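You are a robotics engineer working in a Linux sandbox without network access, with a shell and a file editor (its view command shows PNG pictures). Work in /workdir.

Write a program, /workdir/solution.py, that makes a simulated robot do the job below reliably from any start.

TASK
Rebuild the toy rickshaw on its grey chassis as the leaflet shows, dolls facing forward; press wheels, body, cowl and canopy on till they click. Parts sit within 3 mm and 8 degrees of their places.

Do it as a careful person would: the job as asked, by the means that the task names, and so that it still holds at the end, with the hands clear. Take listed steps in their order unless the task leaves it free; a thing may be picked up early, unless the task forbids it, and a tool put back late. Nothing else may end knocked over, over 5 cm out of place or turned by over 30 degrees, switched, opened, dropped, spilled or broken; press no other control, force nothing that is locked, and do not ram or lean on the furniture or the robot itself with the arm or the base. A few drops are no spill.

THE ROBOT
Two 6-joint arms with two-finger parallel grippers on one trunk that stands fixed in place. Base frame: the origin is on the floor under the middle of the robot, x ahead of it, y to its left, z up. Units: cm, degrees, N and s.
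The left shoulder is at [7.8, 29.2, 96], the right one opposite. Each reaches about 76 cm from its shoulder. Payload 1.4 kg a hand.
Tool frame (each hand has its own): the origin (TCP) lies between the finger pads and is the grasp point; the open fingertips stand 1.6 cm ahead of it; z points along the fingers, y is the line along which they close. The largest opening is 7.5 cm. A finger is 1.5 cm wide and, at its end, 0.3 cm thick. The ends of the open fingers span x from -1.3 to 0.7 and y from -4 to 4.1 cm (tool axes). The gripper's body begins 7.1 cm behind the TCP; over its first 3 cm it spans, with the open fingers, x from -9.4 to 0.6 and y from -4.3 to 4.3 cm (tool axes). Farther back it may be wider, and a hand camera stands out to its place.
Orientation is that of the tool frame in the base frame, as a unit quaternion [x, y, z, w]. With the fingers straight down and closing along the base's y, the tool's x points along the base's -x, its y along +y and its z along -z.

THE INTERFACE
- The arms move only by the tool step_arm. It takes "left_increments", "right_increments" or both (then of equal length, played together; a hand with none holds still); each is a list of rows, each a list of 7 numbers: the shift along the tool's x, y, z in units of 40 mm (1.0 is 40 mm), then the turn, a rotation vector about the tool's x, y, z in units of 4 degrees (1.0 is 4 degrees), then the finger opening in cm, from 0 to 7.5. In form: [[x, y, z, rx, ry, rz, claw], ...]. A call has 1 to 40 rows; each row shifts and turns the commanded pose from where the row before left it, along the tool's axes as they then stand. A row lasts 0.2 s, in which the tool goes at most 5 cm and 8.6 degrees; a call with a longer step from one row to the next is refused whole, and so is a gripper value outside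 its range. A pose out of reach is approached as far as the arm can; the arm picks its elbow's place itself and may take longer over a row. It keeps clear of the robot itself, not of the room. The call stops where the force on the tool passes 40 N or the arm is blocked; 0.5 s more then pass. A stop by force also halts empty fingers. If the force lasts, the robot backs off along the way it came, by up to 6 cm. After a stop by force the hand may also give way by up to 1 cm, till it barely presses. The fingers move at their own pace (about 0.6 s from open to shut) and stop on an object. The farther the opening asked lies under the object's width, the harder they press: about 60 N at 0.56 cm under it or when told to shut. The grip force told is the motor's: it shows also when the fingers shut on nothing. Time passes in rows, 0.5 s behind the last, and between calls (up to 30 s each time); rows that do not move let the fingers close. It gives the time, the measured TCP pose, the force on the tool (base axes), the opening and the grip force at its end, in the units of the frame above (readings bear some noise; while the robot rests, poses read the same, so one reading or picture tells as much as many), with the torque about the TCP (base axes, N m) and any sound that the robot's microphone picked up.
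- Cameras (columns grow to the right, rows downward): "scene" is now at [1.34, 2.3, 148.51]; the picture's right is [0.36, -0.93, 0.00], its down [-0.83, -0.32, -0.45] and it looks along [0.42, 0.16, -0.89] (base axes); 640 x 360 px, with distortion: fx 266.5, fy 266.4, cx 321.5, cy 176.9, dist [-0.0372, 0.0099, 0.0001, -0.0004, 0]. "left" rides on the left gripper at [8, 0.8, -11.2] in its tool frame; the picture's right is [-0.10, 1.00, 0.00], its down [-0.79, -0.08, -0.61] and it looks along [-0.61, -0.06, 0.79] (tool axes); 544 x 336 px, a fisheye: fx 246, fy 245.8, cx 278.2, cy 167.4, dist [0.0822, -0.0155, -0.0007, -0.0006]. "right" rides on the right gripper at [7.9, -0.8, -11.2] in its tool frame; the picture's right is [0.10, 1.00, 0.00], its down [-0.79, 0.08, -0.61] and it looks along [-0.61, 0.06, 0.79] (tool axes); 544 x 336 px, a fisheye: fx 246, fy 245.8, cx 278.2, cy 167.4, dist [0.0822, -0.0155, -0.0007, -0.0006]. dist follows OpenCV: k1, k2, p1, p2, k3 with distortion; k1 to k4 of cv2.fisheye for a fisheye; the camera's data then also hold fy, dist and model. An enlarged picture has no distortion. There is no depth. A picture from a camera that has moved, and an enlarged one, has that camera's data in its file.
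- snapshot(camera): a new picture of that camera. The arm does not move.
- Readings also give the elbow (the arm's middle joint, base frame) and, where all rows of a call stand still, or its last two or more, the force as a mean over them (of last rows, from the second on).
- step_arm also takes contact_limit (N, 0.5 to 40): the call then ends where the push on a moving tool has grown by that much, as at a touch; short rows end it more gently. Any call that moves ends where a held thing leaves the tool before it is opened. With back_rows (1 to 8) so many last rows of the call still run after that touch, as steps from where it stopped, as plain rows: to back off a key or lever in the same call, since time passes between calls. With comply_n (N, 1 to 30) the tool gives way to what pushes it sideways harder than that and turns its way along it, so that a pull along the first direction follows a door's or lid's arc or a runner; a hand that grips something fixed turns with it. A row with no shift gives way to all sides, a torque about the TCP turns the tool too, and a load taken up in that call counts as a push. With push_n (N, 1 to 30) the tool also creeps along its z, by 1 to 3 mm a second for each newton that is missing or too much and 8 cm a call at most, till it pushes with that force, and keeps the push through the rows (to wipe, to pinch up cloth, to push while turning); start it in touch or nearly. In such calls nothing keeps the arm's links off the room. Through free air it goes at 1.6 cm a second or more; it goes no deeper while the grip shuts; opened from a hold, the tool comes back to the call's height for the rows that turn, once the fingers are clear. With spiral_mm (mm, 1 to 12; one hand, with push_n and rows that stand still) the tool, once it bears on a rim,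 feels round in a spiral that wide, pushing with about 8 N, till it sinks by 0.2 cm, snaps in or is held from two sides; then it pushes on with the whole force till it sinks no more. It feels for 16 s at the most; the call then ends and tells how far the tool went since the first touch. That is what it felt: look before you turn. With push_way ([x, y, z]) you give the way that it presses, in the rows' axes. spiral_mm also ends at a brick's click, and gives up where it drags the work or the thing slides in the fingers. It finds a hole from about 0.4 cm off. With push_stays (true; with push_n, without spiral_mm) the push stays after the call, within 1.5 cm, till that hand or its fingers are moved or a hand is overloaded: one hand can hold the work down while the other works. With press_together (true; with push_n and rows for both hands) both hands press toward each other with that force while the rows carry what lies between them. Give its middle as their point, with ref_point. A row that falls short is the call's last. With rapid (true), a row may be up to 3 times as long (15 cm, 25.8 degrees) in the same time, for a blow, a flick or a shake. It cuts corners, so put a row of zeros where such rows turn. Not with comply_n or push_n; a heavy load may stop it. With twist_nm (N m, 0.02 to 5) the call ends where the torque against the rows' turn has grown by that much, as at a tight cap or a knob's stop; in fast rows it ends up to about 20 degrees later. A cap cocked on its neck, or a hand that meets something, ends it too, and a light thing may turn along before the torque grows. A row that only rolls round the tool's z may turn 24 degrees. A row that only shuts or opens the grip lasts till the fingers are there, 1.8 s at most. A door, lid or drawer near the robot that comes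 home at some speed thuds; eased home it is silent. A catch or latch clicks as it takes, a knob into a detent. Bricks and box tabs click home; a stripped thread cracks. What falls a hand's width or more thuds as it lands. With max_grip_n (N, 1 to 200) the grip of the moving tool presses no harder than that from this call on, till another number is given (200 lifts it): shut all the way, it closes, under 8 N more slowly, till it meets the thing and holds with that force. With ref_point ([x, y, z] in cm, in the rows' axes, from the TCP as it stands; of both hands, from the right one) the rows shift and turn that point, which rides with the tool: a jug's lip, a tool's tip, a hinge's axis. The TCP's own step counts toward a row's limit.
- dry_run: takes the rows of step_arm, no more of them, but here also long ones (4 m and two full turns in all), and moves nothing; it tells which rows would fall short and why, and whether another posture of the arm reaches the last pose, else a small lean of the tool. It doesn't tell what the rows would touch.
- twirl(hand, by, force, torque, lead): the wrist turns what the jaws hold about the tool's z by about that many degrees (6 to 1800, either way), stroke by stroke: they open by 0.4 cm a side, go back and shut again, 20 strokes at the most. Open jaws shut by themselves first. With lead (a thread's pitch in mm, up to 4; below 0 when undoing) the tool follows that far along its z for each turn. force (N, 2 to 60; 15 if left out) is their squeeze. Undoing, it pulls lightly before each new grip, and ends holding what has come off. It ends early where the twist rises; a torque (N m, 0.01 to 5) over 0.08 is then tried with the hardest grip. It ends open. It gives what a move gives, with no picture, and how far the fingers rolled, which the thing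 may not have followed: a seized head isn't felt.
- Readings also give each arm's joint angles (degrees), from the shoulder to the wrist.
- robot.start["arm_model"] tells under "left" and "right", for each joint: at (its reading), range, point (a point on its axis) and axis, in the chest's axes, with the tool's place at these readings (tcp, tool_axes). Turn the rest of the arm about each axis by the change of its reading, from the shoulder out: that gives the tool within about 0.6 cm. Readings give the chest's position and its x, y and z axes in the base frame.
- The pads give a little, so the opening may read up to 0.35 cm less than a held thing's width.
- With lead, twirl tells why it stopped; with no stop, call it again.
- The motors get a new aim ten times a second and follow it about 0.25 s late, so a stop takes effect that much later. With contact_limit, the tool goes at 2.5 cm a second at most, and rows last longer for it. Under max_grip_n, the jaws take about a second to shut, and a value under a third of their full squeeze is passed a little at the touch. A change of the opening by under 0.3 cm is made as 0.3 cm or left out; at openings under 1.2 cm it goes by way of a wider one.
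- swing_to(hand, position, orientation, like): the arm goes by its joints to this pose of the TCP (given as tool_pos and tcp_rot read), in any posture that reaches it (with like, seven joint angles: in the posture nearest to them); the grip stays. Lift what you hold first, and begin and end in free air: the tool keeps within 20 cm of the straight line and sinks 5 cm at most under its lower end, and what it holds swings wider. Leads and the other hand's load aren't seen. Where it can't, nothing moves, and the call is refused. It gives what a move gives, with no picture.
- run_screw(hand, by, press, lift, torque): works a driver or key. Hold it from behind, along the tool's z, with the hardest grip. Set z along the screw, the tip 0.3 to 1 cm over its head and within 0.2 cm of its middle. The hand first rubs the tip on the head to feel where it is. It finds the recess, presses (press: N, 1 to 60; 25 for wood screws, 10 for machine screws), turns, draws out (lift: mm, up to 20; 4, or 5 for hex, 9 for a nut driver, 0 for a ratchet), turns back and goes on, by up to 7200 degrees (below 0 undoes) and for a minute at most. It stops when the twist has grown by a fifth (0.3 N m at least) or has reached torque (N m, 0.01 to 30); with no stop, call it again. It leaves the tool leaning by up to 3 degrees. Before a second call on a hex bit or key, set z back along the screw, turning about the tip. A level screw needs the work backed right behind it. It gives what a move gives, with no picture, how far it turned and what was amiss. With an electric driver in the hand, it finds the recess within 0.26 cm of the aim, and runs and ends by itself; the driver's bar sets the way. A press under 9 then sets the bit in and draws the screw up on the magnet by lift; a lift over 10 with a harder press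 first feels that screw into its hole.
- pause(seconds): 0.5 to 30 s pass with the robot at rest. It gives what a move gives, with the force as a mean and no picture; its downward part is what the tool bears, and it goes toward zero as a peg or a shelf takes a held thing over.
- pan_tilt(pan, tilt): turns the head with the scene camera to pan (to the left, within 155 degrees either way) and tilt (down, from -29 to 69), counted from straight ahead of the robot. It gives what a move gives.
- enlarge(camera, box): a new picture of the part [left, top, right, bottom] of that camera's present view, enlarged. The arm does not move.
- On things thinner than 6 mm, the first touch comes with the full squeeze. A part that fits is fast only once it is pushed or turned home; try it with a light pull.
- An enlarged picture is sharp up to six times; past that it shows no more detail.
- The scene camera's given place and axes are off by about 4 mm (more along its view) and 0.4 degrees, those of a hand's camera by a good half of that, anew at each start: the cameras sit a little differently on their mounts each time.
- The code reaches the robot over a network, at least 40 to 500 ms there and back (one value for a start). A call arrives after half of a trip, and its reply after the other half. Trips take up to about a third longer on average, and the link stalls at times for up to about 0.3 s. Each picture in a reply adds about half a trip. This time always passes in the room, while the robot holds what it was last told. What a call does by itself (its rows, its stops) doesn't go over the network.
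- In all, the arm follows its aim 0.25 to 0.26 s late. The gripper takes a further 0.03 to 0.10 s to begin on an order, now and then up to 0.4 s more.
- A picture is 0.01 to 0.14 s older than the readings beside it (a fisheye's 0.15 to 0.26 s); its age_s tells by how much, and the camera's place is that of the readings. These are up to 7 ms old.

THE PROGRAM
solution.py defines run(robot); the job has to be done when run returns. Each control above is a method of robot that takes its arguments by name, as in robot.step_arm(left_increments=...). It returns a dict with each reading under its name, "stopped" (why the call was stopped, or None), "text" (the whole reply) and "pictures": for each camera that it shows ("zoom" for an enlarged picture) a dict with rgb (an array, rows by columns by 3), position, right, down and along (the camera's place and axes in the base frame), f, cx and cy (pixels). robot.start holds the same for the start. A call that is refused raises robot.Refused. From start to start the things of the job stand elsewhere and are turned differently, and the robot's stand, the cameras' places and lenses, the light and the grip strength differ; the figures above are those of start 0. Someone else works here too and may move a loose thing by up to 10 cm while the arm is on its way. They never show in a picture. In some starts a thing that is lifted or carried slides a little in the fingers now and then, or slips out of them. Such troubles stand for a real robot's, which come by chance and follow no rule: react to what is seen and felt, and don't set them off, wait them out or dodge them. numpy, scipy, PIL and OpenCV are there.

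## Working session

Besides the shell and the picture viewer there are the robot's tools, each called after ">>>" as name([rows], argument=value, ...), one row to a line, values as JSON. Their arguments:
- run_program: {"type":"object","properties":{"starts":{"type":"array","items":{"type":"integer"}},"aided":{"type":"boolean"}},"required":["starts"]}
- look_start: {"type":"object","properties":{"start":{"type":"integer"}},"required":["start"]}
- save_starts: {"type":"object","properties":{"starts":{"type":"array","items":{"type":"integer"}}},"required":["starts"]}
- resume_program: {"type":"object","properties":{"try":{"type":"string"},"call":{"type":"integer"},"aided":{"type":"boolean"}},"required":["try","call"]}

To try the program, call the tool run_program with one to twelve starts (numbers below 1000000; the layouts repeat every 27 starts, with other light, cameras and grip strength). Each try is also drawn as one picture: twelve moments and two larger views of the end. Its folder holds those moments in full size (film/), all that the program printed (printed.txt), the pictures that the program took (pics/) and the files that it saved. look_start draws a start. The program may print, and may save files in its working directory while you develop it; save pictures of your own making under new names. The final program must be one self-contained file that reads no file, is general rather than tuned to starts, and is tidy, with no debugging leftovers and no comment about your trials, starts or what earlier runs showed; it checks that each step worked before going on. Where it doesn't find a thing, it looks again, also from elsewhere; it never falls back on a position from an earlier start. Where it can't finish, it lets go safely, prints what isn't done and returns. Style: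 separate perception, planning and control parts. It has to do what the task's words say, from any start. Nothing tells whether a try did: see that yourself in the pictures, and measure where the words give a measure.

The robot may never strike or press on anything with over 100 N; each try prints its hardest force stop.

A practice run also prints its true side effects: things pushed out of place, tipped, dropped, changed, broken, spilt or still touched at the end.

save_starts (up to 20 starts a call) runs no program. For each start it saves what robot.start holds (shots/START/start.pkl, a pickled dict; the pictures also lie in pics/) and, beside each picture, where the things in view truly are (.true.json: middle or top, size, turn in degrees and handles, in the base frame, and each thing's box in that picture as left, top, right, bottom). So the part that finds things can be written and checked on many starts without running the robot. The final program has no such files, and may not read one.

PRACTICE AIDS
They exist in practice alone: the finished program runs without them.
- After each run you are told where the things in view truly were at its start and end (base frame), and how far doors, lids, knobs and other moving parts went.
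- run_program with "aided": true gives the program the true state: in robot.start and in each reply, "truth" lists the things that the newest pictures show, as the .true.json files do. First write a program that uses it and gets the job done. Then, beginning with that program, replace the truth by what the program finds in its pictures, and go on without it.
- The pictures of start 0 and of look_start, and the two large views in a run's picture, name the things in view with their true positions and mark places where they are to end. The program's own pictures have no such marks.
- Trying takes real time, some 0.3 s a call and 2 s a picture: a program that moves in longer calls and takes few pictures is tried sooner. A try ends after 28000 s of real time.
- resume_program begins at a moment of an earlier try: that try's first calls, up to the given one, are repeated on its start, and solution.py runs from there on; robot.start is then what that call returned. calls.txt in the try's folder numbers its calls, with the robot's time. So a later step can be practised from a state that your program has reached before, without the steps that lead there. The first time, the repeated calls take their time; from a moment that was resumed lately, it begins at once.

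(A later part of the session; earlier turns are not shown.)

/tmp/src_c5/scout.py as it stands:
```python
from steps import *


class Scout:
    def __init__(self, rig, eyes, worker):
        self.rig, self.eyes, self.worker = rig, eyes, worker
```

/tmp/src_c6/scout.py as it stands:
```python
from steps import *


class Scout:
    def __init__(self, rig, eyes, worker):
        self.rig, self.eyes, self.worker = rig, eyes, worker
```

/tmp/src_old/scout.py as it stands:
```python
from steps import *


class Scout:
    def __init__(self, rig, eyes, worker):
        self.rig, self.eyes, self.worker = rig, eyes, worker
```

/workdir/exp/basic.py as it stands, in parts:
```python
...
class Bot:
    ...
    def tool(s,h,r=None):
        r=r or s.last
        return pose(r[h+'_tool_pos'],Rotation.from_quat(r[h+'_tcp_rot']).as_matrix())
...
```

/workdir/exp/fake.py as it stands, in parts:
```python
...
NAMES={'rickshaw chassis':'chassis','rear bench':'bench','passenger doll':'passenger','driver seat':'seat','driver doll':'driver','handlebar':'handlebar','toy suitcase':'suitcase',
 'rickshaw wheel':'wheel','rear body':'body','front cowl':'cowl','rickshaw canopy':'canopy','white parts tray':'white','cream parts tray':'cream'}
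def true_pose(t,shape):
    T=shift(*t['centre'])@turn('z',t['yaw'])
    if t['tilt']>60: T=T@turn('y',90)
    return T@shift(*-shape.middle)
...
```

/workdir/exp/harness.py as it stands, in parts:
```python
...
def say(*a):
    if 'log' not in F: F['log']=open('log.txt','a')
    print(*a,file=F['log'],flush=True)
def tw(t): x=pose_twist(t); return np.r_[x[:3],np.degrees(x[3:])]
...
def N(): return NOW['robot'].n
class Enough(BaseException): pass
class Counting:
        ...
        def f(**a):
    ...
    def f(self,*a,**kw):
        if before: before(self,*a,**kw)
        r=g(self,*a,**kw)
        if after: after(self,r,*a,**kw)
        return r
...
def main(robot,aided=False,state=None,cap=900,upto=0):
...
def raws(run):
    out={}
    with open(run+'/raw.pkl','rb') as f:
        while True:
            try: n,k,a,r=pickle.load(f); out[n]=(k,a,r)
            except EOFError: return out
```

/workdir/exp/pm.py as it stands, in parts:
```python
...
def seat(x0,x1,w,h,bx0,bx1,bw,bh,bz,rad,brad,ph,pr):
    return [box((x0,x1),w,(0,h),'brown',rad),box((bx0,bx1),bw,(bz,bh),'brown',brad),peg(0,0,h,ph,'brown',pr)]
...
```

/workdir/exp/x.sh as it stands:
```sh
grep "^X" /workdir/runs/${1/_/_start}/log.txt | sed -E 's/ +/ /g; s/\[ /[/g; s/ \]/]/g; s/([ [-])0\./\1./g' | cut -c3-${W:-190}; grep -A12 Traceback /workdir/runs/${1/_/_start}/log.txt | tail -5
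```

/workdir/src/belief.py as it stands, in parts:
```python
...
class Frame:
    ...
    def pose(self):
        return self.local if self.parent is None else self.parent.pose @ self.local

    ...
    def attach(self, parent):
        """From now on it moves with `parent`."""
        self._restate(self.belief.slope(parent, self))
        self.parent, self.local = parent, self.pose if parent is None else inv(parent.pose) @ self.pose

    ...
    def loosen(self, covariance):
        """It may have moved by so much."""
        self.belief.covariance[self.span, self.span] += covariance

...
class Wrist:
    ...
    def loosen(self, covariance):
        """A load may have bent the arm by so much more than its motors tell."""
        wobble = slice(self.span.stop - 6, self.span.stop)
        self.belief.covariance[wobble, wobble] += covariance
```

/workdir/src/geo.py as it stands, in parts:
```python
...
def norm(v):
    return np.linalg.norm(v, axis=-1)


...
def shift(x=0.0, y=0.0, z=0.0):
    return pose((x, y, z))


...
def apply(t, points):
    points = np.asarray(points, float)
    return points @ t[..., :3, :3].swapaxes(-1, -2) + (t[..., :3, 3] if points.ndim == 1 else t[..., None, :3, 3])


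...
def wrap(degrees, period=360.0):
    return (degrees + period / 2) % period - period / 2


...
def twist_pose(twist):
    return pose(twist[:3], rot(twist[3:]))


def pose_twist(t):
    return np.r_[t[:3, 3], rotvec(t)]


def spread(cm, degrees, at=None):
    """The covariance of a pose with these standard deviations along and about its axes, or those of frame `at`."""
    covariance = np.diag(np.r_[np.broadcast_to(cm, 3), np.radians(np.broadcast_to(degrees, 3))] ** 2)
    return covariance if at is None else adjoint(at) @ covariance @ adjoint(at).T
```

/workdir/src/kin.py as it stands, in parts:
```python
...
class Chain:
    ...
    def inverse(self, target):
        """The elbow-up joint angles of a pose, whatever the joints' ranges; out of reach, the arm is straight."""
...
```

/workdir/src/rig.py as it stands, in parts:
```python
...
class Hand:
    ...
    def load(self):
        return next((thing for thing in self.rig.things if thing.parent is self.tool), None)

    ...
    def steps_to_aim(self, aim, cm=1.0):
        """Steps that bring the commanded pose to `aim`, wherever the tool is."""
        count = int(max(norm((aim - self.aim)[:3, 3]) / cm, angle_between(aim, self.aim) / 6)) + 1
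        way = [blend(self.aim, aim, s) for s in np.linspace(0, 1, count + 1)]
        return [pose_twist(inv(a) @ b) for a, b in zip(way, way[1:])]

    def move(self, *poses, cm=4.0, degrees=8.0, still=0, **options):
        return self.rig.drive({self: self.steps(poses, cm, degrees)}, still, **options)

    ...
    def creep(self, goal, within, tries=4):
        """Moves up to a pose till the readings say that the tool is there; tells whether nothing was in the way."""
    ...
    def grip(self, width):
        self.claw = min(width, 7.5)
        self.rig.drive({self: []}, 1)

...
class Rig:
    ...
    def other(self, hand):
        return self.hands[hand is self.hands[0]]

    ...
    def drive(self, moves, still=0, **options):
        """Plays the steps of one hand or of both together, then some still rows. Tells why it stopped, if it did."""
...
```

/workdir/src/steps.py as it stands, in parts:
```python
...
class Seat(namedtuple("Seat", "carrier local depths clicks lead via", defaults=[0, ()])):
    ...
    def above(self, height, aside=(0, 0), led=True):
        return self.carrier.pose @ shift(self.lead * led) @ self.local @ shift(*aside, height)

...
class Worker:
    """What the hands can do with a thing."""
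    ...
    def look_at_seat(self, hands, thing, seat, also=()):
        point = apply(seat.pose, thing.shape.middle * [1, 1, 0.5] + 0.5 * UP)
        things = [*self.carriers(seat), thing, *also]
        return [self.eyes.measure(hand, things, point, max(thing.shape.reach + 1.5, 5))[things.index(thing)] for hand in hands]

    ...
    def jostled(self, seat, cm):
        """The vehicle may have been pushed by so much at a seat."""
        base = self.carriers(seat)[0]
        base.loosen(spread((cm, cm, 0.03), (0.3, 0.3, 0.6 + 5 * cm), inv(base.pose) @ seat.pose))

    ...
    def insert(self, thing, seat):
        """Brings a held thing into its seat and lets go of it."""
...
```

View /tmp/a.png

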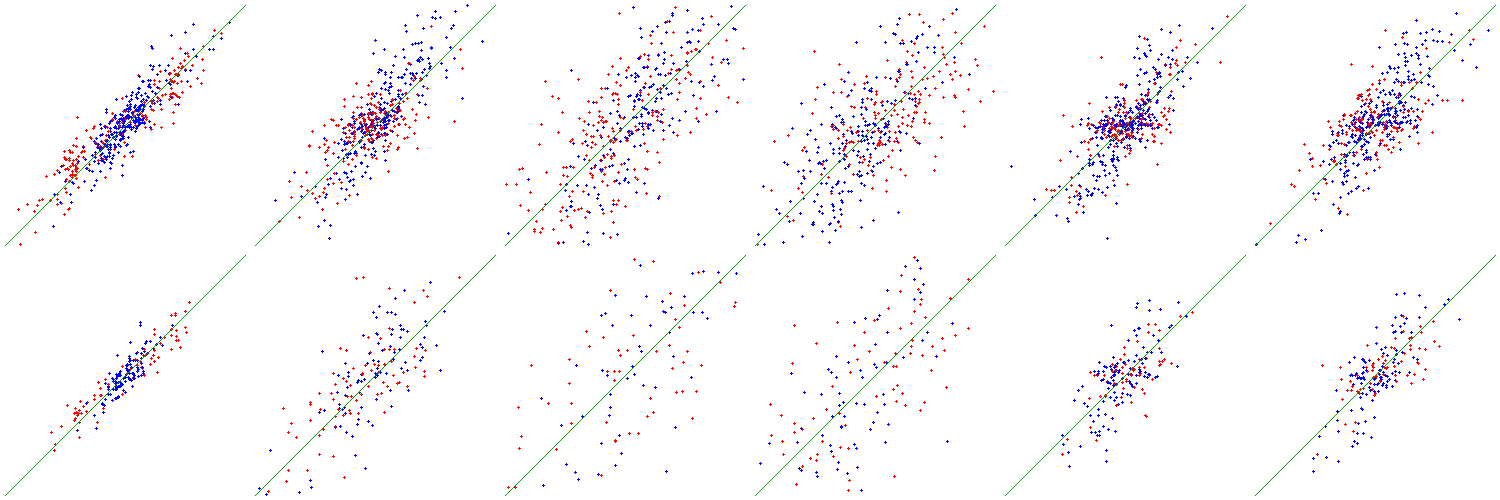

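```bash
cd /workdir; cat > /tmp/j2.py <<'E'
import sys,pickle,glob; sys.path.insert(0,'/workdir/exp')
from harness import *
rows=[]
for d in sorted(glob.glob('/workdir/runs/037_start*')):
    R=raws(d); job=pickle.load(open(f'/workdir/runs/037_start{d[-1]}/state_0.pkl','rb')); ch={h.side:h.chain for h in job.rig.hands}; last=None; prev={}; aim={h.side:h.aim for h in job.rig.hands}
    for n in sorted(R):
        k,a,r=R[n]
        if 'left_tool_pos' not in r: continue
        P={s:pose(r[s+'_tool_pos'],Rotation.from_quat(r[s+'_tcp_rot']).as_matrix()) for s in ch}
        for s in ch:
            inc=a.get(s+'_increments')
            if inc is None or last is None: continue
            T=aim[s]
            for row in inc: T=T@twist_pose(np.array(row[:6])*ROW_UNITS)
            q0,a0,a1,q1=ch[s].inverse(np.array([last[s],aim[s],T,P[s]]))
            stop=r.get('stopped') or 'out of reach' in r['text']
            if not stop: rows.append(dict(d=d[-10:],n=n,s=s,q=q0,cmd=a1-a0,e0=q0-a0,e1=q1-a1,prev=prev.get(s,np.zeros(6)),c=(T-aim[s])[:3,3],x0=(last[s]-aim[s])[:3,3],x1=(P[s]-T)[:3,3],rows=len(inc),cl=a.get('contact_limit'),F=r[s+'_contact_force']))
            prev[s]=a1-a0; aim[s]=P[s] if stop else T
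        last=P
pickle.dump(rows,open('/tmp/rows2.pkl','wb'))
for r in [r for r in rows if r['d'].endswith('3') and r['s']=='right' and 742<r['n']<790]: print(r['n'],r['rows'],r['cl'],'cmd',r['cmd'],'e',r['e1'],'x',r['x1'])
S=[r for r in rows if r['cl']==8 and norm(r['c'])<.8 and r['rows']==3]
for j in range(6):
    c,e0,e1=(np.array([r[k][j] for r in S]) for k in('cmd','e0','e1'))
    A=np.c_[e0,c,np.tanh(c/.1),np.ones(len(c))]; w=np.linalg.lstsq(A,e1,rcond=None)[0]
    print(j,w,'sd e1',e1.std().round(2),'de',(e1-e0).std().round(2),'res',(e1-A@w).std().round(2))
E
python /tmp/j2.py 2>&1 | tail -50 | cut -c1-170
```

```text
743 14 None cmd [-39.32 -13.64   8.59  41.13  22.45 -95.46] e [-1.08 -1.26  3.84 -3.72 -3.29 -1.2 ] x [-0.17  0.21 -0.34]
745 5 10 cmd [ 1.73  0.66  4.23 -6.53 -0.61  1.66] e [-1.18 -1.    3.69 -4.37 -3.01 -1.  ] x [-0.04  0.02 -0.42]
747 4 8 cmd [ 1.76  1.36  1.46 -3.7  -0.17  2.06] e [-0.87 -0.83  3.25 -4.33 -2.85 -0.62] x [ 0.11  0.15 -0.35]
748 3 8 cmd [-0.4  -0.13  0.26 -0.15 -0.09 -0.14] e [-0.65 -0.68  3.03 -4.12 -2.9  -0.52] x [ 0.13  0.32 -0.35]
749 3 8 cmd [-0.22 -0.13  0.22 -0.2   0.05 -0.11] e [-0.87 -0.57  3.19 -4.22 -3.02 -0.67] x [ 0.05  0.22 -0.47]
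750 3 8 cmd [ 0.45 -0.04 -0.21  0.11  0.07  0.15] e [-0.92 -0.69  3.45 -4.44 -3.07 -0.61] x [-0.    0.21 -0.49]
751 1 None cmd [0. 0. 0. 0. 0. 0.] e [-0.88 -0.69  3.29 -4.42 -3.09 -0.69] x [ 0.11  0.22 -0.42]
752 6 None cmd [ 0.18 -2.45 -2.08  4.42  0.    0.23] e [-1.2  -1.    3.76 -4.15 -3.14 -1.01] x [-0.14  0.05 -0.45]
755 19 None cmd [ 52.36  21.48 -50.65   3.98  12.17  51.05] e [-0.05 -8.14 12.98 -8.56 -0.    0.21] x [-0.42 -0.39  1.49]
758 4 None cmd [-0.37  0.92  0.36 -1.29 -0.21  0.2 ] e [-0.16 -7.63 12.06 -8.05 -0.    0.07] x [-0.25 -0.4   1.5 ]
761 4 8 cmd [ 0.15 -1.93  6.87 -5.91 -0.16  0.51] e [-0.05 -6.36 10.07 -7.32  0.19  0.45] x [-0.22 -0.28  1.29]
762 3 8 cmd [ 0.02 -0.15 -0.14  0.27 -0.18 -0.39] e [ 0.   -6.13  9.77 -7.25  0.37  0.31] x [-0.16 -0.24  1.22]
765 3 8 cmd [-0.   -0.47  1.13 -0.82 -0.14  0.19] e [-0.01 -5.89  9.12 -6.63  0.34  0.41] x [-0.19 -0.26  1.28]
766 3 8 cmd [ 0.01 -0.16  0.52 -0.56  0.04 -0.1 ] e [-0.13 -5.85  9.12 -6.69  0.12  0.41] x [-0.15 -0.31  1.26]
767 3 8 cmd [-0.02  0.04 -0.16  0.14  0.23 -0.  ] e [-0.06 -5.87  8.97 -6.77  0.12  0.38] x [-0.12 -0.19  1.39]
768 3 8 cmd [-0.03 -0.03  0.26  0.04 -0.    0.02] e [-0.01 -6.01  9.47 -7.26  0.3   0.45] x [-0.13 -0.19  1.28]
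769 4 8 cmd [-0.02  0.38  2.34 -2.59 -0.18 -0.07] e [ 0.01 -5.4   7.91 -6.03  0.25  0.16] x [-0.07 -0.13  1.45]
772 3 8 cmd [ 0.05 -0.35  1.61 -1.61  0.06  0.3 ] e [-0.06 -5.31  8.28 -6.66  0.23  0.04] x [-0.01 -0.17  1.24]
773 3 8 cmd [ 0.04  0.21 -0.91  0.87  0.02  0.12] e [-0.03 -4.94  7.07 -5.73  0.22 -0.16] x [ 0.1  -0.05  1.46]
774 3 8 cmd [ 0.01 -0.63  1.69 -1.15  0.02  0.2 ] e [-0.08 -5.13  7.69 -6.22  0.07  0.19] x [-0.01 -0.12  1.34]
775 3 8 cmd [ 0.03  0.44 -1.1   0.71  0.15 -0.35] e [-0.08 -5.4   7.96 -6.61  0.07  0.6 ] x [ 0.05 -0.04  1.52]
776 24 14 cmd [-0.73  0.15  1.13 -0.67 -0.21 -0.92] e [ 0.05 -5.23  7.88 -6.9  -0.39  0.5 ] x [-0.04  0.2   1.47]
779 3 8 cmd [ 0.82 -1.87  3.56 -2.99  1.71  1.95] e [-0.03 -4.77  7.03 -6.16 -0.64  0.11] x [-0.07  0.15  1.42]
780 3 8 cmd [ 0.09 -0.2   0.36 -0.5   0.32  0.38] e [-0.11 -4.91  7.42 -6.41 -0.78  0.36] x [-0.12  0.08  1.38]
781 3 8 cmd [ 0.08  0.21 -0.5   0.29  0.14 -0.25] e [-0.02 -5.03  7.34 -6.16 -0.35  0.35] x [-0.11  0.04  1.47]
782 3 8 cmd [-0.33  0.04  0.19 -0.29 -0.41  0.01] e [-0.03 -4.84  6.85 -5.65 -0.18  0.31] x [-0.07 -0.    1.49]
785 3 8 cmd [-0.07 -0.66  1.36 -1.19  0.04  0.64] e [ 0.08 -4.55  6.37 -5.31 -0.17  0.21] x [-0.13  0.08  1.44]
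786 3 8 cmd [-0.11 -0.21  0.34 -0.28 -0.02  0.1 ] e [ 0.09 -4.83  7.2  -6.25 -0.2   0.49] x [-0.16  0.1   1.38]
787 3 8 cmd [-0.01  0.39 -1.01  1.02 -0.   -0.28] e [ 0.01 -4.91  7.19 -6.14 -0.29  0.52] x [-0.12  0.06  1.44]
788 3 8 cmd [ 0.32 -0.03  0.2  -0.19  0.06 -0.03] e [-0.02 -4.87  7.19 -6.21 -0.29  0.5 ] x [-0.09  0.05  1.41]
789 1 None cmd [ 0.03  0.09  0.3  -0.4   0.01  0.03] e [-0.04 -4.93  7.13 -6.22 -0.24  0.67] x [-0.04  0.05  1.51]
0 [ 1.   -0.93  0.02  0.  ] sd e1 47.8 de 0.32 res 0.24
1 [ 1.   -0.61  0.11  0.01] sd e1 34.65 de 0.38 res 0.33
2 [ 1.   -0.51  0.07  0.04] sd e1 43.98 de 0.76 res 0.71
3 [ 1.   -0.79  0.13 -0.05] sd e1 30.55 de 0.75 res 0.62
4 [ 1.   -1.04  0.08 -0.  ] sd e1 33.91 de 0.33 res 0.24
5 [ 1.   -0.86  0.08  0.05] sd e1 110.2 de 0.46 res 0.32
```

```bash
cd /workdir; cat > /tmp/j3.py <<'E'
import pickle,numpy as np
np.set_printoptions(precision=2,suppress=True,linewidth=200)
rows=pickle.load(open('/tmp/rows.pkl','rb')); n=np.linalg.norm
small=lambda r:r['cl']==8 and n(r['c'])<1 and r['rows']<=4
P=[(a,b) for a,b in zip(rows,rows[1:]) if a['d']==b['d'] and a['s']==b['s'] and small(b) and b['n']-a['n']<=3 and n(a['c'])<3]
for lo,hi in((0,75),(75,140)):
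  Q=[(a,b) for a,b in P if lo<=b['q'][2]<hi]; print(len(Q))
  for j in range(6):
    d0,c0,c1,g1=(np.array(v) for v in zip(*[((a['got']-a['cmd'])[j],a['cmd'][j],b['cmd'][j],b['got'][j]) for a,b in Q]))
    A=np.c_[c1,d0,np.tanh(c0/.1),np.tanh(c1/.1)]; w=np.linalg.lstsq(A,g1,rcond=None)[0]; print(' j',j,w,(g1-c1).std().round(2),(g1-A@w).std().round(2))
  d0,c1,g1=(np.array(v) for v in zip(*[(a['g']-a['c'],b['c'],b['g']) for a,b in Q]))
  A=np.c_[c1.ravel(),d0.ravel()]; w=np.linalg.lstsq(A,g1.ravel(),rcond=None)[0]; print(' cart',w,(g1-c1).std(0),(g1-(A@w).reshape(-1,3)).std(0))
Z=[r for r in rows if n(r['c'])<1e-6]; print('still',len(Z),np.percentile([n(r['g']) for r in Z],[50,90]))
Z=[r for r in rows if r['cl'] is None and r['rows']==1 and .15<n(r['c'])<.3 and abs(r['F'][2])<2]; print('1-row',len(Z),np.percentile([n(r['g']-r['c']) for r in Z],[50,90]))
E
python /tmp/j3.py
```

```text
309
 j 0 [ 0.93 -0.23  0.01 -0.03] 0.08 0.07
 j 1 [ 1.15 -0.32  0.06 -0.12] 0.24 0.22
 j 2 [ 1.05 -0.37  0.06 -0.03] 0.54 0.48
 j 3 [ 1.06 -0.35  0.06 -0.07] 0.41 0.38
 j 4 [ 0.86 -0.14  0.05 -0.05] 0.16 0.16
 j 5 [ 0.98 -0.18  0.07 -0.08] 0.16 0.15
 cart [ 0.89 -0.4 ] [0.07 0.07 0.12] [0.07 0.07 0.12]
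392
 j 0 [0.84 0.03 0.03 0.02] 0.13 0.12
 j 1 [ 0.58 -0.14  0.06  0.05] 0.22 0.2
 j 2 [ 0.94 -0.3   0.08 -0.03] 0.3 0.28
 j 3 [ 0.83 -0.41  0.12 -0.09] 0.33 0.29
 j 4 [ 0.75 -0.45  0.06 -0.08] 0.16 0.15
 j 5 [ 0.92 -0.3   0.07 -0.09] 0.2 0.18
 cart [ 0.73 -0.3 ] [0.06 0.06 0.11] [0.07 0.06 0.09]
still 262 [0.05 0.17]
1-row 447 [0.08 0.16]
```

```bash
cd /workdir; cat > /tmp/head.py <<'E'
import sys; sys.path.insert(0,'/workdir/exp')
import harness
from harness import *
def rel():
    T={NAMES.get(t['name']):t for t in NOW['robot'].truth or []}; c=T['chassis']; M=inv(true_pose(c,CHASSIS))
    return ' '.join(f"{n[0]} {apply(M,np.array(T[n]['centre'])).round(1)} y{wrap(T[n]['yaw']-c['yaw'],180):.0f} t{T[n]['tilt']:.0f}" for n in('handlebar','canopy') if n in T)+f" d{wrap(T['driver']['yaw']-c['yaw'],360):.0f} ch {c['centre']} {c['yaw']:.0f} {c['tilt']}"
E
cat /tmp/head.py > solution.py; cat >> solution.py <<'E'
def edge_in(self,thing,seat):
    hand=thing.holder; mate=self.rig.other(hand); rig=self.rig
    off=lambda:tw(inv(seat.pose)@thing.pose)
    look=lambda:self.look_at_seat([hand,mate],thing,seat)
    def tell(*a): say('X',N(),*a,'seen',off().round(2),rel())
    for _ in range(2):
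        hand.creep(seat.above(.75,(.13,.15))@inv(thing.local),.06); look()
    tell('hover'); held=inv(thing.local)
    thing.attach(seat.carrier); hand.grip(hand.width+.7)
    thing.loosen(spread(.2,(4,3,1))); look(); look(); tell('dropped',hand.width)
    at=lambda y:seat.pose@shift(-5.5,y,.2)@held
    hand.move(at(.15),cm=.7,still=2); thing.loosen(spread(.05,1)); look(); tell('back')
    for y in(-.1,-.2,-.3,-.4,-.5,-.6):
        hand.move(at(y),cm=.1,still=1); thing.loosen(spread(.15,(3,2,1))); self.jostled(seat,.03); look(); tell(y,(inv(seat.pose)@hand.tool.pose@inv(held))[1,3].round(2))
        if abs(off()[3])<1.2 and off()[2]<.25: break
    hand.move(at(0),cm=.2,still=1); hand.move(shift(z=4)@hand.tool.pose,cm=1.5,still=2); hand.grip(3)
    look(); tell('clear')
    tip=seat.pose@shift(-2,0,5.61+.12)@pose((0,0,0),held[:3,:3])@shift(-.25,0,-1.52)
    hand.creep(shift(z=.4)@tip,.15); free=hand.force; clicks=rig.clicks
    for i in range(25):
        e=(tip-hand.tool.pose)[:3,3]
        rig.drive({hand:hand.steps_to_aim(shift(.6*e[0],.6*e[1],-.2)@hand.aim)}); f=(hand.force-free)@seat.pose[:3,:3]
        say('X',N(),'push',tw(inv(tip)@hand.tool.pose)[3:].round(1),((hand.tool.pose-tip)[:3,3]@seat.pose[:3,:3]).round(2),f.round(1),rig.clicks-clicks)
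        if rig.clicks>clicks or f[2]>32: break
    hand.move(shift(z=3)@tip,cm=.7,still=2); self.jostled(seat,.3); thing.loosen(spread(.1,1)); look(); tell('done')
    raise Enough()
def run(robot):
    Worker.edge_in=edge_in
    harness.main(robot,state='/workdir/runs/037_start3/state_742.pkl',upto=775,cap=1100)
E
```

```text
(no output)
```

>>> resume_program(try="037_start3", call=775, aided=true)

```text
start 3: the program ran to its end; ended at 1044 s after 55 calls; force stops 0; side effects: auto canopy is still touched; picture: runs/040_start3/film.png
truly, at the start (base frame, cm): rickshaw chassis middle [49.1, 14.6, 75.0], turned 33.0 degrees; rear bench middle [63.6, 39.1, 76.4], turned -92.0 degrees; passenger doll middle [63.3, 31.1, 76.4], turned -92.0 degrees; driver seat middle [52.4, -7.9, 76.0], turned -93.0 degrees; driver doll middle [72.4, -21.3, 76.0], turned -57.0 degrees; handlebar middle [66.4, -26.4, 75.7], turned 50.0 degrees; toy suitcase middle [49.2, -16.7, 75.2], turned -18.0 degrees; rickshaw wheel middle [53.9, 50.9, 74.9], turned -92.0 degrees; rickshaw wheel middle [53.7, 43.9, 74.9], turned -92.0 degrees; rickshaw wheel middle [53.5, 36.9, 74.9], turned -92.0 degrees; rickshaw wheel middle [53.3, 29.9, 74.9], turned -92.0 degrees; rear body middle [63.8, 48.8, 76.0], turned -92.0 degrees; front cowl middle [62.5, -9.8, 75.7], turned -93.0 degrees; rickshaw canopy middle [48.0, -31.0, 77.5], turned -106.0 degrees; white parts tray middle [57.0, -19.3, 74.8], turned -93.0 degrees
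truly, at the end (base frame, cm): rickshaw chassis middle [47.5, 8.8, 76.0], turned -98.0 degrees; rear bench middle [48.3, 14.4, 79.1], turned -98.0 degrees; passenger doll middle [48.2, 14.0, 80.4], turned -97.0 degrees; driver seat middle [47.4, 7.7, 77.8], turned -98.0 degrees; driver doll middle [47.4, 7.6, 80.2], turned -97.0 degrees; handlebar middle [47.0, 5.5, 79.4], turned 83.0 degrees; toy suitcase middle [49.2, -16.6, 75.2], turned -18.0 degrees; rickshaw wheel middle [45.6, 2.0, 75.7], turned 82.0 degrees; rickshaw wheel middle [47.5, 1.7, 75.7], turned 82.0 degrees; rickshaw wheel middle [45.2, 13.9, 75.7], turned -98.0 degrees; rear body middle [48.1, 12.9, 77.8], turned -97.0 degrees; front cowl middle [46.7, 3.4, 77.6], turned -98.0 degrees; rickshaw canopy middle [47.7, 10.1, 82.1], turned -98.0 degrees; white parts tray middle [57.0, -19.3, 74.8], turned -93.0 degrees; cream parts tray middle [59.4, 40.3, 74.7], turned -92.0 degrees
```

```bash
cd /workdir; bash exp/x.sh 040_3 | cut -c1-200
```

```text
786 hover seen [-.09 .14 .79 -.05 -.18 .12] h [11. -. 4.4] y1 t0 c [6.2 .2 7.8] y0 t0 d1 ch [47.8, 9.7, 76.0] -100 0
791 dropped 6.3 seen [-.1 .13 .35 -2.75 1.51 -.32] h [11. -. 4.4] y1 t0 c [6.2 .3 7.4] y-1 t3 d1 ch [47.8, 9.7, 76.0] -100 0
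795 back seen [-.11 .12 .36 -2.89 1.59 -.39] h [11. -. 4.4] y1 t0 c [6.2 .3 7.4] y-1 t3 d1 ch [47.8, 9.7, 76.0] -100 0
799 -.1 -.16 seen [-.09 -.05 .19 -.39 -.47 .57] h [11. -. 4.4] y1 t0 c [6.2 -. 7.2] y1 t0 d1 ch [47.8, 9.7, 76.0] -100 0
805 clear seen [-.08 -.05 .19 -.41 -.53 .65] h [11. -. 4.4] y1 t0 c [6.2 -. 7.2] y1 t0 d1 ch [47.8, 9.7, 76.0] -100 0
807 push [.1 . .2] [-.02 .01 .37] [-1.1 .4 -.6] 0
808 push [.1 -.2 .2] [-.06 . .29] [.7 -.6 2.] 0
809 push [-. -.6 .1] [-.13 . .21] [4. -3.7 2.1] 0
810 push [. -1.1 .1] [-.16 .04 .21] [1.8 -1.5 3.7] 0
811 push [-.1 -1.3 -.1] [-.14 .04 .18] [.7 -. 4.9] 0
812 push [-. -1.7 -.1] [-.16 .07 .15] [2.4 -1.2 6.3] 0
813 push [. -2.1 -.2] [-.17 .07 .1] [2.8 -1.1 7.4] 0
814 push [.1 -2.5 -.2] [-.19 .06 .07] [1.8 -1. 7.7] 0
815 push [.1 -2.9 -.5] [-.23 .03 .03] [2.4 -1.7 8.4] 0
816 push [.1 -3.4 -.6] [-.25 .01 -.04] [3.2 -1.8 9.8] 0
817 push [. -4.1 -.8] [-.32 .07 -.02] [2.2 -.8 10.9] 0
818 push [. -4.2 -.7] [-.25 .06 -.09] [2.2 -1.9 11.7] 0
819 push [.1 -4.7 -.8] [-.17 .08 -.12] [3.1 -.8 12.7] 0
820 push [.1 -5.2 -1.] [-.26 .06 -.17] [4.3 -2.4 13.8] 0
821 push [. -5.7 -1.1] [-.29 .06 -.21] [4.1 -2.1 14.3] 0
822 push [.1 -6.2 -1.2] [-.22 .07 -.24] [4.5 -2.3 15.4] 0
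823 push [-.1 -6.6 -1.3] [-.24 .05 -.29] [3.5 -2.4 16.3] 0
824 push [.1 -7.1 -1.5] [-.23 .04 -.29] [4.8 -2.8 16.] 0
825 push [.1 -7.3 -1.4] [-.16 .11 -.36] [3.7 -2.8 16.2] 0
826 push [. -7.7 -1.6] [-.16 .07 -.44] [5.2 -2.3 18.] 1
830 done seen [-.04 -.09 .1 -.36 -.47 .16] h [10.9 -. 4.4] y1 t0 c [6.3 . 7.1] y0 t0 d1 ch [47.5, 8.8, 76.0] -98 0
```

```bash
cd /workdir
python - <<'E'
s=open('/workdir/solution.py').read()
s=s.replace("(.13,.15)","(-.05,-.25)").replace("at(.15)","at(-.25)").replace("(-.1,-.2,-.3,-.4,-.5,-.6)","(.4,.5,.6)")
s=s.replace("""        e=(tip-hand.tool.pose)[:3,3]
        rig.drive({hand:hand.steps_to_aim(shift(.6*e[0],.6*e[1],-.2)@hand.aim)})""","""        want=shift(z=(hand.tool.pose-tip)[2,3])@tip
        rig.drive({hand:hand.steps_to_aim(shift(z=-.2)@hand.aim@twist_pose(.6*pose_twist(inv(hand.tool.pose)@want)))})""")
s=s.replace("    hand.move(shift(z=3)@tip,cm=.7","    rig.drive({hand:hand.steps_to_aim(hand.tool.read@slack,.5)}); hand.move(shift(z=3)@tip,cm=.7").replace("clicks=rig.clicks\n","clicks=rig.clicks; slack=inv(hand.tool.read)@hand.aim\n")
open('/workdir/solution.py','w').write(s)
E
```

```text
(no output)
```

>>> resume_program(try="037_start3", call=775, aided=true)

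```text
start 3: the program ran to its end; ended at 1064 s after 70 calls; force stops 0; side effects: none; picture: runs/041_start3/film.png
truly, at the start (base frame, cm): rickshaw chassis middle [49.1, 14.6, 75.0], turned 33.0 degrees; rear bench middle [63.6, 39.1, 76.4], turned -92.0 degrees; passenger doll middle [63.3, 31.1, 76.4], turned -92.0 degrees; driver seat middle [52.4, -7.9, 76.0], turned -93.0 degrees; driver doll middle [72.4, -21.3, 76.0], turned -57.0 degrees; handlebar middle [66.4, -26.4, 75.7], turned 50.0 degrees; toy suitcase middle [49.2, -16.7, 75.2], turned -18.0 degrees; rickshaw wheel middle [53.9, 50.9, 74.9], turned -92.0 degrees; rickshaw wheel middle [53.7, 43.9, 74.9], turned -92.0 degrees; rickshaw wheel middle [53.5, 36.9, 74.9], turned -92.0 degrees; rickshaw wheel middle [53.3, 29.9, 74.9], turned -92.0 degrees; rear body middle [63.8, 48.8, 76.0], turned -92.0 degrees; front cowl middle [62.5, -9.8, 75.7], turned -93.0 degrees; rickshaw canopy middle [48.0, -31.0, 77.5], turned -106.0 degrees; white parts tray middle [57.0, -19.3, 74.8], turned -93.0 degrees
truly, at the end (base frame, cm): rickshaw chassis middle [48.1, 10.2, 76.0], turned -101.0 degrees; rear bench middle [49.1, 15.7, 79.1], turned -101.0 degrees; passenger doll middle [49.0, 15.3, 80.4], turned -100.0 degrees; driver seat middle [47.9, 9.1, 77.8], turned -101.0 degrees; driver doll middle [47.9, 9.0, 80.2], turned -100.0 degrees; handlebar middle [47.4, 6.9, 79.4], turned 80.0 degrees; toy suitcase middle [49.2, -16.6, 75.2], turned -18.0 degrees; rickshaw wheel middle [45.8, 3.4, 75.7], turned 79.0 degrees; rickshaw wheel middle [47.7, 3.1, 75.7], turned 79.0 degrees; rickshaw wheel middle [46.0, 15.4, 75.7], turned -101.0 degrees; rear body middle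 [48.9, 14.3, 77.8], turned -100.0 degrees; front cowl middle [47.1, 4.8, 77.6], turned -101.0 degrees; rickshaw canopy middle [48.4, 11.8, 82.1], turned -100.0 degrees; cream parts tray middle [59.4, 40.3, 74.7], turned -92.0 degrees; white parts tray middle [57.0, -19.3, 74.8], turned -93.0 degrees
```

```bash
cd /workdir; bash exp/x.sh 041_3 | cut -c1-200
```

```text
787 hover seen [-.42 -.15 .91 .1 .24 .1] h [11. -. 4.4] y1 t0 c [5.9 -.2 8.] y0 t1 d1 ch [47.8, 9.7, 76.0] -100 0
792 dropped 6.3 seen [-.4 -.1 .05 -.47 -.32 .67] h [11. -. 4.4] y1 t0 c [5.9 -.1 7.1] y1 t0 d1 ch [47.8, 9.7, 76.0] -100 0
797 back seen [-.41 -.11 .07 -.43 -.33 .58] h [11. -. 4.4] y1 t0 c [5.9 -.1 7.1] y1 t0 d1 ch [47.8, 9.7, 76.0] -100 0
801 .4 .4 seen [-.45 .02 .11 -1.78 -.45 .97] h [11. -. 4.4] y1 t0 c [5.9 .1 7.2] y1 t1 d1 ch [47.8, 9.7, 76.0] -100 0
805 .5 .29 seen [-.41 .03 .06 -.53 -.5 .88] h [11. -. 4.4] y1 t0 c [5.9 .1 7.1] y1 t0 d1 ch [47.8, 9.7, 76.0] -100 0
811 clear seen [-.41 .03 .06 -.58 -.53 .8] h [11. -. 4.4] y1 t0 c [5.9 .1 7.1] y1 t0 d1 ch [47.8, 9.7, 76.0] -100 0
816 push [.1 -.4 -.1] [-.08 -.03 .29] [-.7 .5 1.5] 0
817 push [.2 -.2 -.2] [-.14 .04 .26] [1. -1.6 -.2] 0
818 push [.2 -.5 -.3] [-.16 -.01 .18] [.6 -.3 3.] 0
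819 push [.1 -.3 -.1] [-.14 -.02 .1] [2.4 -1.4 2.1] 0
820 push [. -.6 -.2] [-.28 .01 .11] [.5 .3 4.9] 0
821 push [-. -.7 .] [-.23 -.08 .01] [4.4 -3.9 3.1] 0
822 push [-.2 -.5 -.1] [-.24 -.01 .07] [.1 -.5 8.1] 0
823 push [.1 -.9 -.] [-.22 -. .02] [.3 . 7.6] 0
824 push [-.3 -.4 .] [-.23 -.01 -.05] [1.5 -.7 9.] 0
825 push [-.2 -.9 -.] [-.32 .04 -.12] [2. -2. 11.7] 0
826 push [-.1 -.7 -.1] [-.21 .04 -.18] [3.7 -3.6 10.7] 0
827 push [-.1 -1. -.3] [-.22 -. -.18] [3.9 -2.5 10.8] 0
828 push [-. -.8 -.2] [-.21 .05 -.2] [2.3 -1.5 12.6] 0
829 push [-.1 -.5 -.1] [-.2 .07 -.25] [3.3 -3.6 13.6] 0
830 push [. -.6 -.1] [-.22 .09 -.25] [2.2 -1.1 15.8] 0
831 push [.2 -.9 -.2] [-.24 .08 -.27] [3.3 -1.9 15.7] 0
832 push [. -.8 -.2] [-.23 .05 -.33] [4. -3.4 15.4] 0
833 push [-.1 -.6 -.1] [-.25 .07 -.34] [2.4 -2.2 18.1] 0
834 push [. -.6 -.1] [-.23 .1 -.38] [2.6 -3.7 17.7] 0
835 push [.2 -.9 -.3] [-.23 .11 -.39] [2.7 -2.3 20.1] 0
836 push [.2 -.5 -.] [-.24 .16 -.43] [3.4 -3.7 20.7] 0
837 push [-.1 -.4 -.1] [-.21 .09 -.57] [3.5 -3.2 21.6] 0
838 push [.1 -.3 .1] [-.19 .08 -.59] [4.2 -3.7 21.9] 0
839 push [.1 -.3 .1] [-.18 .03 -.73] [4.6 -4.5 22.] 0
840 push [.2 -.5 -.] [-.19 .04 -.78] [4.5 -2.6 25.2] 0
845 done seen [-.35 -.01 .06 -.3 -.4 1.15] h [11. -.1 4.4] y1 t0 c [6. -. 7.1] y1 t0 d1 ch [48.1, 10.2, 76.0] -101 0
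```

```bash
cd /workdir; cat src/scout.py
```

```text
import functools
import numpy as np
from scipy.ndimage import gaussian_filter
from geo import *
from spot import *
from steps import *


class Finder:
    """Goes through one overview of a hand: checks the known things in it and seeks the lost ones."""

    def __init__(self, eyes, hand, point):
        self.rig, self.eyes, self.hand = eyes.rig, eyes, hand
        self.view = Overview(hand.picture(point, 0.62 * norm(point - hand.camera.pose[:3, 3])), *self.expected())

    def expected(self, but=()):
        """The table, and the things whose places are well known, as the camera should see them."""
        seen = inv(self.hand.camera.pose)
        return seen @ self.rig.table.pose, [(thing.shape, seen @ thing.pose) for thing in self.rig.scenery if thing not in but
                                            and self.vagueness(thing) < 0.6 + thing.shape.reach / 20]

    def vagueness(self, thing):
        return np.sqrt(np.linalg.eigvalsh(self.rig.belief.doubt(self.hand.camera, thing)[:3, :3])[-1])

    def go_through(self):
        loose = sorted((thing for thing in self.rig.things if not thing.holder and thing.shape.lines is None),
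                       key=lambda thing: -thing.shape.reach)
        traced = self.trace(LEAFLET, np.arange(-40, 41, 4), 0.32), self.trace(TRAY, np.arange(0, 180, 5), 0.32)
        for thing in loose:
            if thing.found and thing.parent is self.rig.table:
                self.check(thing)
        for index, thing in enumerate(loose):
            if not thing.found and all(other.found for other in loose[:index] if other.shape is thing.shape):
                self.seek(thing)
        if not traced[1]:
            self.trace(TRAY, np.arange(0, 180, 5), 0.32)
        self.view.update(*self.expected())

    def trace(self, shape, headings, least):
        """Finds the leaflet or the trays; tells whether one was seen."""
        rig, camera, left = self.rig, self.hand.camera, [thing for thing in self.rig.things if thing.shape is shape]
        self.view.update(*self.expected(left))
        taken, traces = [], self.view.traces(shape, headings)
        for (merit, t), (next_best, _) in zip(traces, traces[1:]):
            if merit + 0.6 * (merit - next_best) < least or not left or any(norm((t - other)[:3, 3]) < 22 for other in taken):
                continue
            taken.append(t)
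            thing = min(left, key=lambda thing: norm((thing.pose - camera.pose @ t)[:3, 3]) if thing.found else 22)
            left.remove(thing)
            t = shape.nearest_alike(t, inv(camera.pose) @ thing.pose)
            noise = np.sqrt(0.5 / merit) * np.array([(0.3, 0.3, 0.5), (1.5, 1.5, 1)])
            if thing.found and rig.belief.surprise(camera, thing, t, *noise) < 5:
                rig.belief.tell(camera, thing, t, *noise)
            elif not thing.found or merit > 1.2 * least:
                self.enter(thing, t, spread(*noise))
                settle(rig, thing)
        return bool(taken)

    def enter(self, thing, t, covariance):
        thing.place(self.hand.camera, t, covariance)
        thing.attach(self.rig.table)
        thing.found = True

    def is_near(self, thing, points):
        """Which points on the table may be where a thing was last seen."""
        return norm((points - apply(thing.local, thing.shape.middle))[:, :2]) < 1.5 + 3 * self.vagueness(thing)

    def twins(self, thing):
        return [other for other in self.rig.things if other.shape is thing.shape and other is not thing and other.found
                and not other.holder]

    def check(self, thing):
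        """Measures a thing that is in sight. If it is not clearly where it should be, it is recognised anew."""
        camera, belief = self.hand.camera, self.rig.belief
        self.view.update(*self.expected(thing.members))
        if not self.in_sight(thing.shape, inv(camera.pose) @ thing.pose, 0.8):
            return
        picture = self.vagueness(thing) < 0.6 and self.hand.picture(thing.middle, thing.shape.reach + 2)
        clear = thing.sure and picture and self.eyes.fit(picture, self.hand, thing).agreement > 0.85
        fit = not clear and (picture or not self.twins(thing)) and self.recognise(thing, functools.partial(self.is_near, thing))
        if fit:
            fit.pose = thing.shape.nearest_alike(fit.pose, inv(camera.pose) @ thing.pose)
            if belief.surprise(camera, thing, fit.pose, 0.4, (4, 4, 90 if thing.shape.round else 4)) < 4:
                thing.sure |= fit.sure
            elif fit.sure or not thing.sure or fit.merit > 0.72 and self.eyes.fit(fit.picture, self.hand, thing).agreement < fit.agreement - 0.1:
                return self.take_in(thing, fit)
            else:
                fit = None
        if picture:
            doubted = not (thing.sure or fit) and self.eyes.fit(picture, self.hand, thing).agreement < 0.75
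            thing.found = not doubted and self.eyes.take_in(picture, self.hand, thing) is not False
        elif fit:
            thing.loosen(spread(0, (0, 0, 90 * thing.shape.round)))
            belief.absorb(camera, thing, fit)

    def seek(self, thing):
        def likely(points):
            taken = [self.is_near(twin, points) for twin in self.twins(thing)]
            return (distances_out(self.rig, points).min(0) < 70) & (points[:, 0] > 15) & ~np.any(taken, 0)

        self.view.update(*self.expected())
        fit = self.recognise(thing, likely)
        if fit:
            self.take_in(thing, fit)

    def take_in(self, thing, fit):
        self.enter(thing, fit.pose, spread(2, 20))
        self.rig.belief.absorb(self.hand.camera, thing, fit)
        thing.sure = fit.sure
        settle(self.rig, thing)

    def in_sight(self, shape, t, share):
        points, lens = apply(t, shape.skin[:, :3]), self.hand.lens
        return np.mean(self.view.shows(points) & lens.inside(lens.pixels(points))) > share

    def recognise(self, thing, likely):
        """Enlarges the places that look most like a thing with all that sits on it; gives the fit that proves it there."""
        shape = functools.reduce(lambda whole, part: whole.joined(part.shape, inv(thing.pose) @ part.pose), thing.members[1:], thing.shape)
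        view, camera, fits = self.view, self.hand.camera, []
        places = [view.guesses(shape, ray) for ray in view.spots(shape, likely, 8)]
        places = [guesses for guesses in places if guesses[0][0] > 0.27 and self.in_sight(shape, guesses[0][1], 0.6)]
        for guesses in sorted(places, key=lambda guesses: -guesses[0][0])[:3]:
            picture = self.hand.picture(apply(camera.pose @ guesses[0][1], shape.middle), shape.reach + 2)
            fits.append(view.proof(picture, shape, guesses, self.rig.belief.doubt(camera, self.rig.table)))
            if fits[-1] and fits[-1].merit > 0.78:
                break
        return max(filter(None, fits), key=lambda fit: fit.merit, default=None)


def settle(rig, thing):
    """Takes in that a thing lies flat on the table or in a tray, if it looks so."""
    trays = [tray for tray in rig.things if tray.shape is TRAY and tray.found]
    beyond = min((np.max(np.abs(apply(inv(tray.pose) @ thing.pose, thing.shape.corners)[:, :2]) - TRAY.high[:2], 1) for tray in trays),
                 key=np.min, default=np.ones(1))
    if thing.shape.lines is not None or beyond.min() > 0 and len(trays) == 2:
        height, cm, degrees = 0, 0.03, 0.5
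    elif beyond.max() < 0:
        height, cm, degrees = TRAY_FLOOR, 0.03, 0.5
    else:
        height, cm, degrees = TRAY_FLOOR / 2 + 0.4 * (beyond.min() < 0), 0.35, 3
    foot, steadiness = max(((thing.free_spin() @ inv(rest), steadiness) for rest, steadiness in thing.shape.rests),
                           key=lambda entry: (thing.local @ entry[0])[2, 2])
    now, degrees = thing.local @ foot, max(degrees, 4 * (5 < steadiness < 10))
    flat = shift(*now[:2, 3], height) @ turn("z", heading(now[:3, 0]))
    if thing.shape.lines is not None or rig.belief.surprise(rig.table, thing, flat, (30, 30, 0.15 + cm), (1 + degrees, 1 + degrees, 90), foot) < 3.5:
        rig.belief.tell(rig.table, thing, flat, (30, 30, cm), (degrees, degrees, 90), foot)


class Scout:
    """Chooses where the hands look, till everything is found."""

    def __init__(self, rig, eyes, worker):
        self.rig, self.eyes, self.worker = rig, eyes, worker
        for name, shape in (("leaflet", LEAFLET), ("tray", TRAY), ("tray", TRAY), ("block", BLOCK)):
            Thing(rig, name, shape)
        self.looks = []

    @property
    def lost(self):
        return [thing for thing in self.rig.things if not thing.found and thing.shape is not BLOCK]

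    def survey(self):
        """Finds the things and the table's extent. Both hands look at the middle, so that they agree on it."""
        rig = self.rig
        self.search()
        found = [thing for thing in rig.things if thing.found and thing.shape is not LEAFLET]
        if not found:
            raise Trouble("nothing is found on the table")
        brinks = []
        for hand in rig.hands:
            points = np.vstack([apply(thing.local, thing.shape.corners) for thing in found])
            finder = self.look(hand, np.r_[(points.min(0) + points.max(0))[:2] / 2 - (4, 0), rig.level], lambda sights: 12 * (1 + sights[:, 2]))
            brinks.append(finder and Overview(hand.picture(), *finder.expected()).brink(points))
        rig.ground, rig.fences = bounds(rig, points, [brink for brink in brinks if brink is not None])
        self.search()

    def search(self, thorough=False):
        """Looks where lost things are likeliest, from ever other sides; if thorough, at the whole table."""
        rig, unseen = self.rig, np.ones(GROUND.shape[:2])
        for tray in rig.things:
            if tray.shape is TRAY and any(thing.parent and norm(thing.middle - tray.middle) < 17 for thing in self.lost):
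                tray.found = False
        sought = set(self.lost)
        for count in range(10):
            wanted = [thing for thing in self.lost if thing.shape.pinches or count < 5]
            if not wanted and not (thorough and np.mean(unseen[rig.ground > 0]) > 0.25 and count < 5):
                self.confirm()
                wanted = [thing for thing in self.lost if thing.shape.pinches]
                if not wanted:
                    break
            ground = np.dstack([GROUND, np.full(unseen.shape, rig.level + 1)])
            screens = self.screens()
            odds = unseen * lying_odds(rig, wanted, ground, screens)
            point = ground[np.unravel_index(gaussian_filter(odds, 7, mode="constant").argmax(), odds.shape)]
            nearby = odds * np.exp(-(norm(ground - point) / 12) ** 2) * np.random.default_rng(0).uniform(size=odds.shape)
            spots = ground.reshape(-1, 3)[np.argsort(-nearby, None)[:24]]
            for hand in self.hands_for(point):
                finder = self.look(hand, point, lambda sights: 12 * (1 + sights[:, 2]) + 8 * hidden(spots, sights, screens))
                if finder:
                    unseen[finder.view.shows(apply(inv(hand.camera.pose), ground), 25)] *= 0.05
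                    break
            unseen[norm(ground - point) < 10] *= 0.7
            sought.update(self.lost)
        for thing in sought:
            if thing.found:
                settle(rig, thing)
            for part in thing.members[1:] if not thing.found else ():
                part.found = False

    def confirm(self):
        """Looks from near and from the side at the things that might lie otherwise than they seemed to."""
        for thing in [thing for thing in self.rig.things if thing.shape.pinches] * 2:
            if thing.found and not thing.sure:
                points, screens = apply(thing.pose, thing.shape.skin[::8, :3]), self.screens(thing)
                lengthwise = thing.pose[:3, np.argmax(thing.shape.high - thing.shape.low)]
                any(self.look(hand, thing.middle, lambda sights: 12 * (sights[:, 2] + 0.6) ** 2 + 2 * (sights @ lengthwise) ** 2
                              + 10 * hidden(points, sights, screens), thing.shape.reach + np.array([20, 25, 31]))
                    for hand in self.hands_for(thing.middle))
        for thing in self.rig.things:
            thing.sure = True

    def screens(self, but=None):
        return [(thing.shape, thing.pose) for thing in self.rig.scenery if isinstance(thing, Thing) and not thing.holder and thing is not but]

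    def hands_for(self, point):
        return sorted(self.rig.hands, key=lambda hand: norm((point - hand.chain.base)[:2]) + 25 * bool(hand.load))

    def look(self, hand, point, wish, distances=(44, 38, 50, 30)):
        """Looks at a point from a new side and goes through what is seen; gives None if the hand can't get there."""
        self.get_ready(hand, point)
        if not self.worker.view(hand, point, lambda sights: wish(sights) + self.staleness(point, sights), distances):
            return None
        self.looks.append((point, unit(point - hand.camera.pose[:3, 3])))
        finder = Finder(self.eyes, hand, point)
        finder.go_through()
        return finder

    def get_ready(self, hand, point):
        """Clears the room over a point for a hand, and shuts its fingers so that they hide less."""
        column = np.array([(*point[:2], point[2] + height, 12) for height in (10, 25, 40)])
        for each in self.rig.hands:
            self.worker.rise(each)
        if gap_between(Room(hand).mate, column) < 4:
            self.worker.make_way(self.rig.other(hand), column)
        hand.claw = 0

    def staleness(self, point, sights):
        """What it costs to look at a point as it has been looked at lately."""
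        return sum(3 * np.exp(-(norm(point - earlier) / 10) ** 2 - (angle_to(sights, sight) / 22) ** 2) for earlier, sight in self.looks[-8:])

    def face(self, doll):
        """Finds which way a doll faces: from its sides, and best from its front."""
        merits, spins, hand, screens = 0, turn("z", np.arange(0, 360, 4)), self.hands_for(doll.middle)[0], self.screens(doll)
        self.get_ready(hand, doll.middle)
        for count in range(3):
            head = apply(doll.pose, HEAD)
            if not self.worker.view(hand, head, lambda sights: 12 * (sights[:, 2] + 0.45) ** 2 + 12 * hidden(head[None], sights, screens)
                                    + 3 * count * (sights @ doll.pose[:3, 0]) + self.staleness(head, sights)):
                continue
            self.looks.append((head, unit(head - hand.camera.pose[:3, 3])))
            picture = hand.picture(doll.middle, 4)
            doll.loosen(spread(0, (0, 0, 15)))
            if not self.eyes.take_in(picture, hand, doll):
                doll.found = False
                raise Trouble(f"the {doll.name} is not where it was")
            merits += facing(picture, doll.shape, inv(hand.camera.pose) @ doll.pose @ spins, self.eyes.others(hand, doll))
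            doll.reframe(spins[merits.argmax()])
            merits = np.roll(merits, -merits.argmax())
            doll.loosen(spread(0, (0, 0, 5)))
            self.eyes.take_in(picture, hand, doll)
            if count and self.looks[-1][1] @ doll.pose[:3, 0] < -0.4:
                break
```

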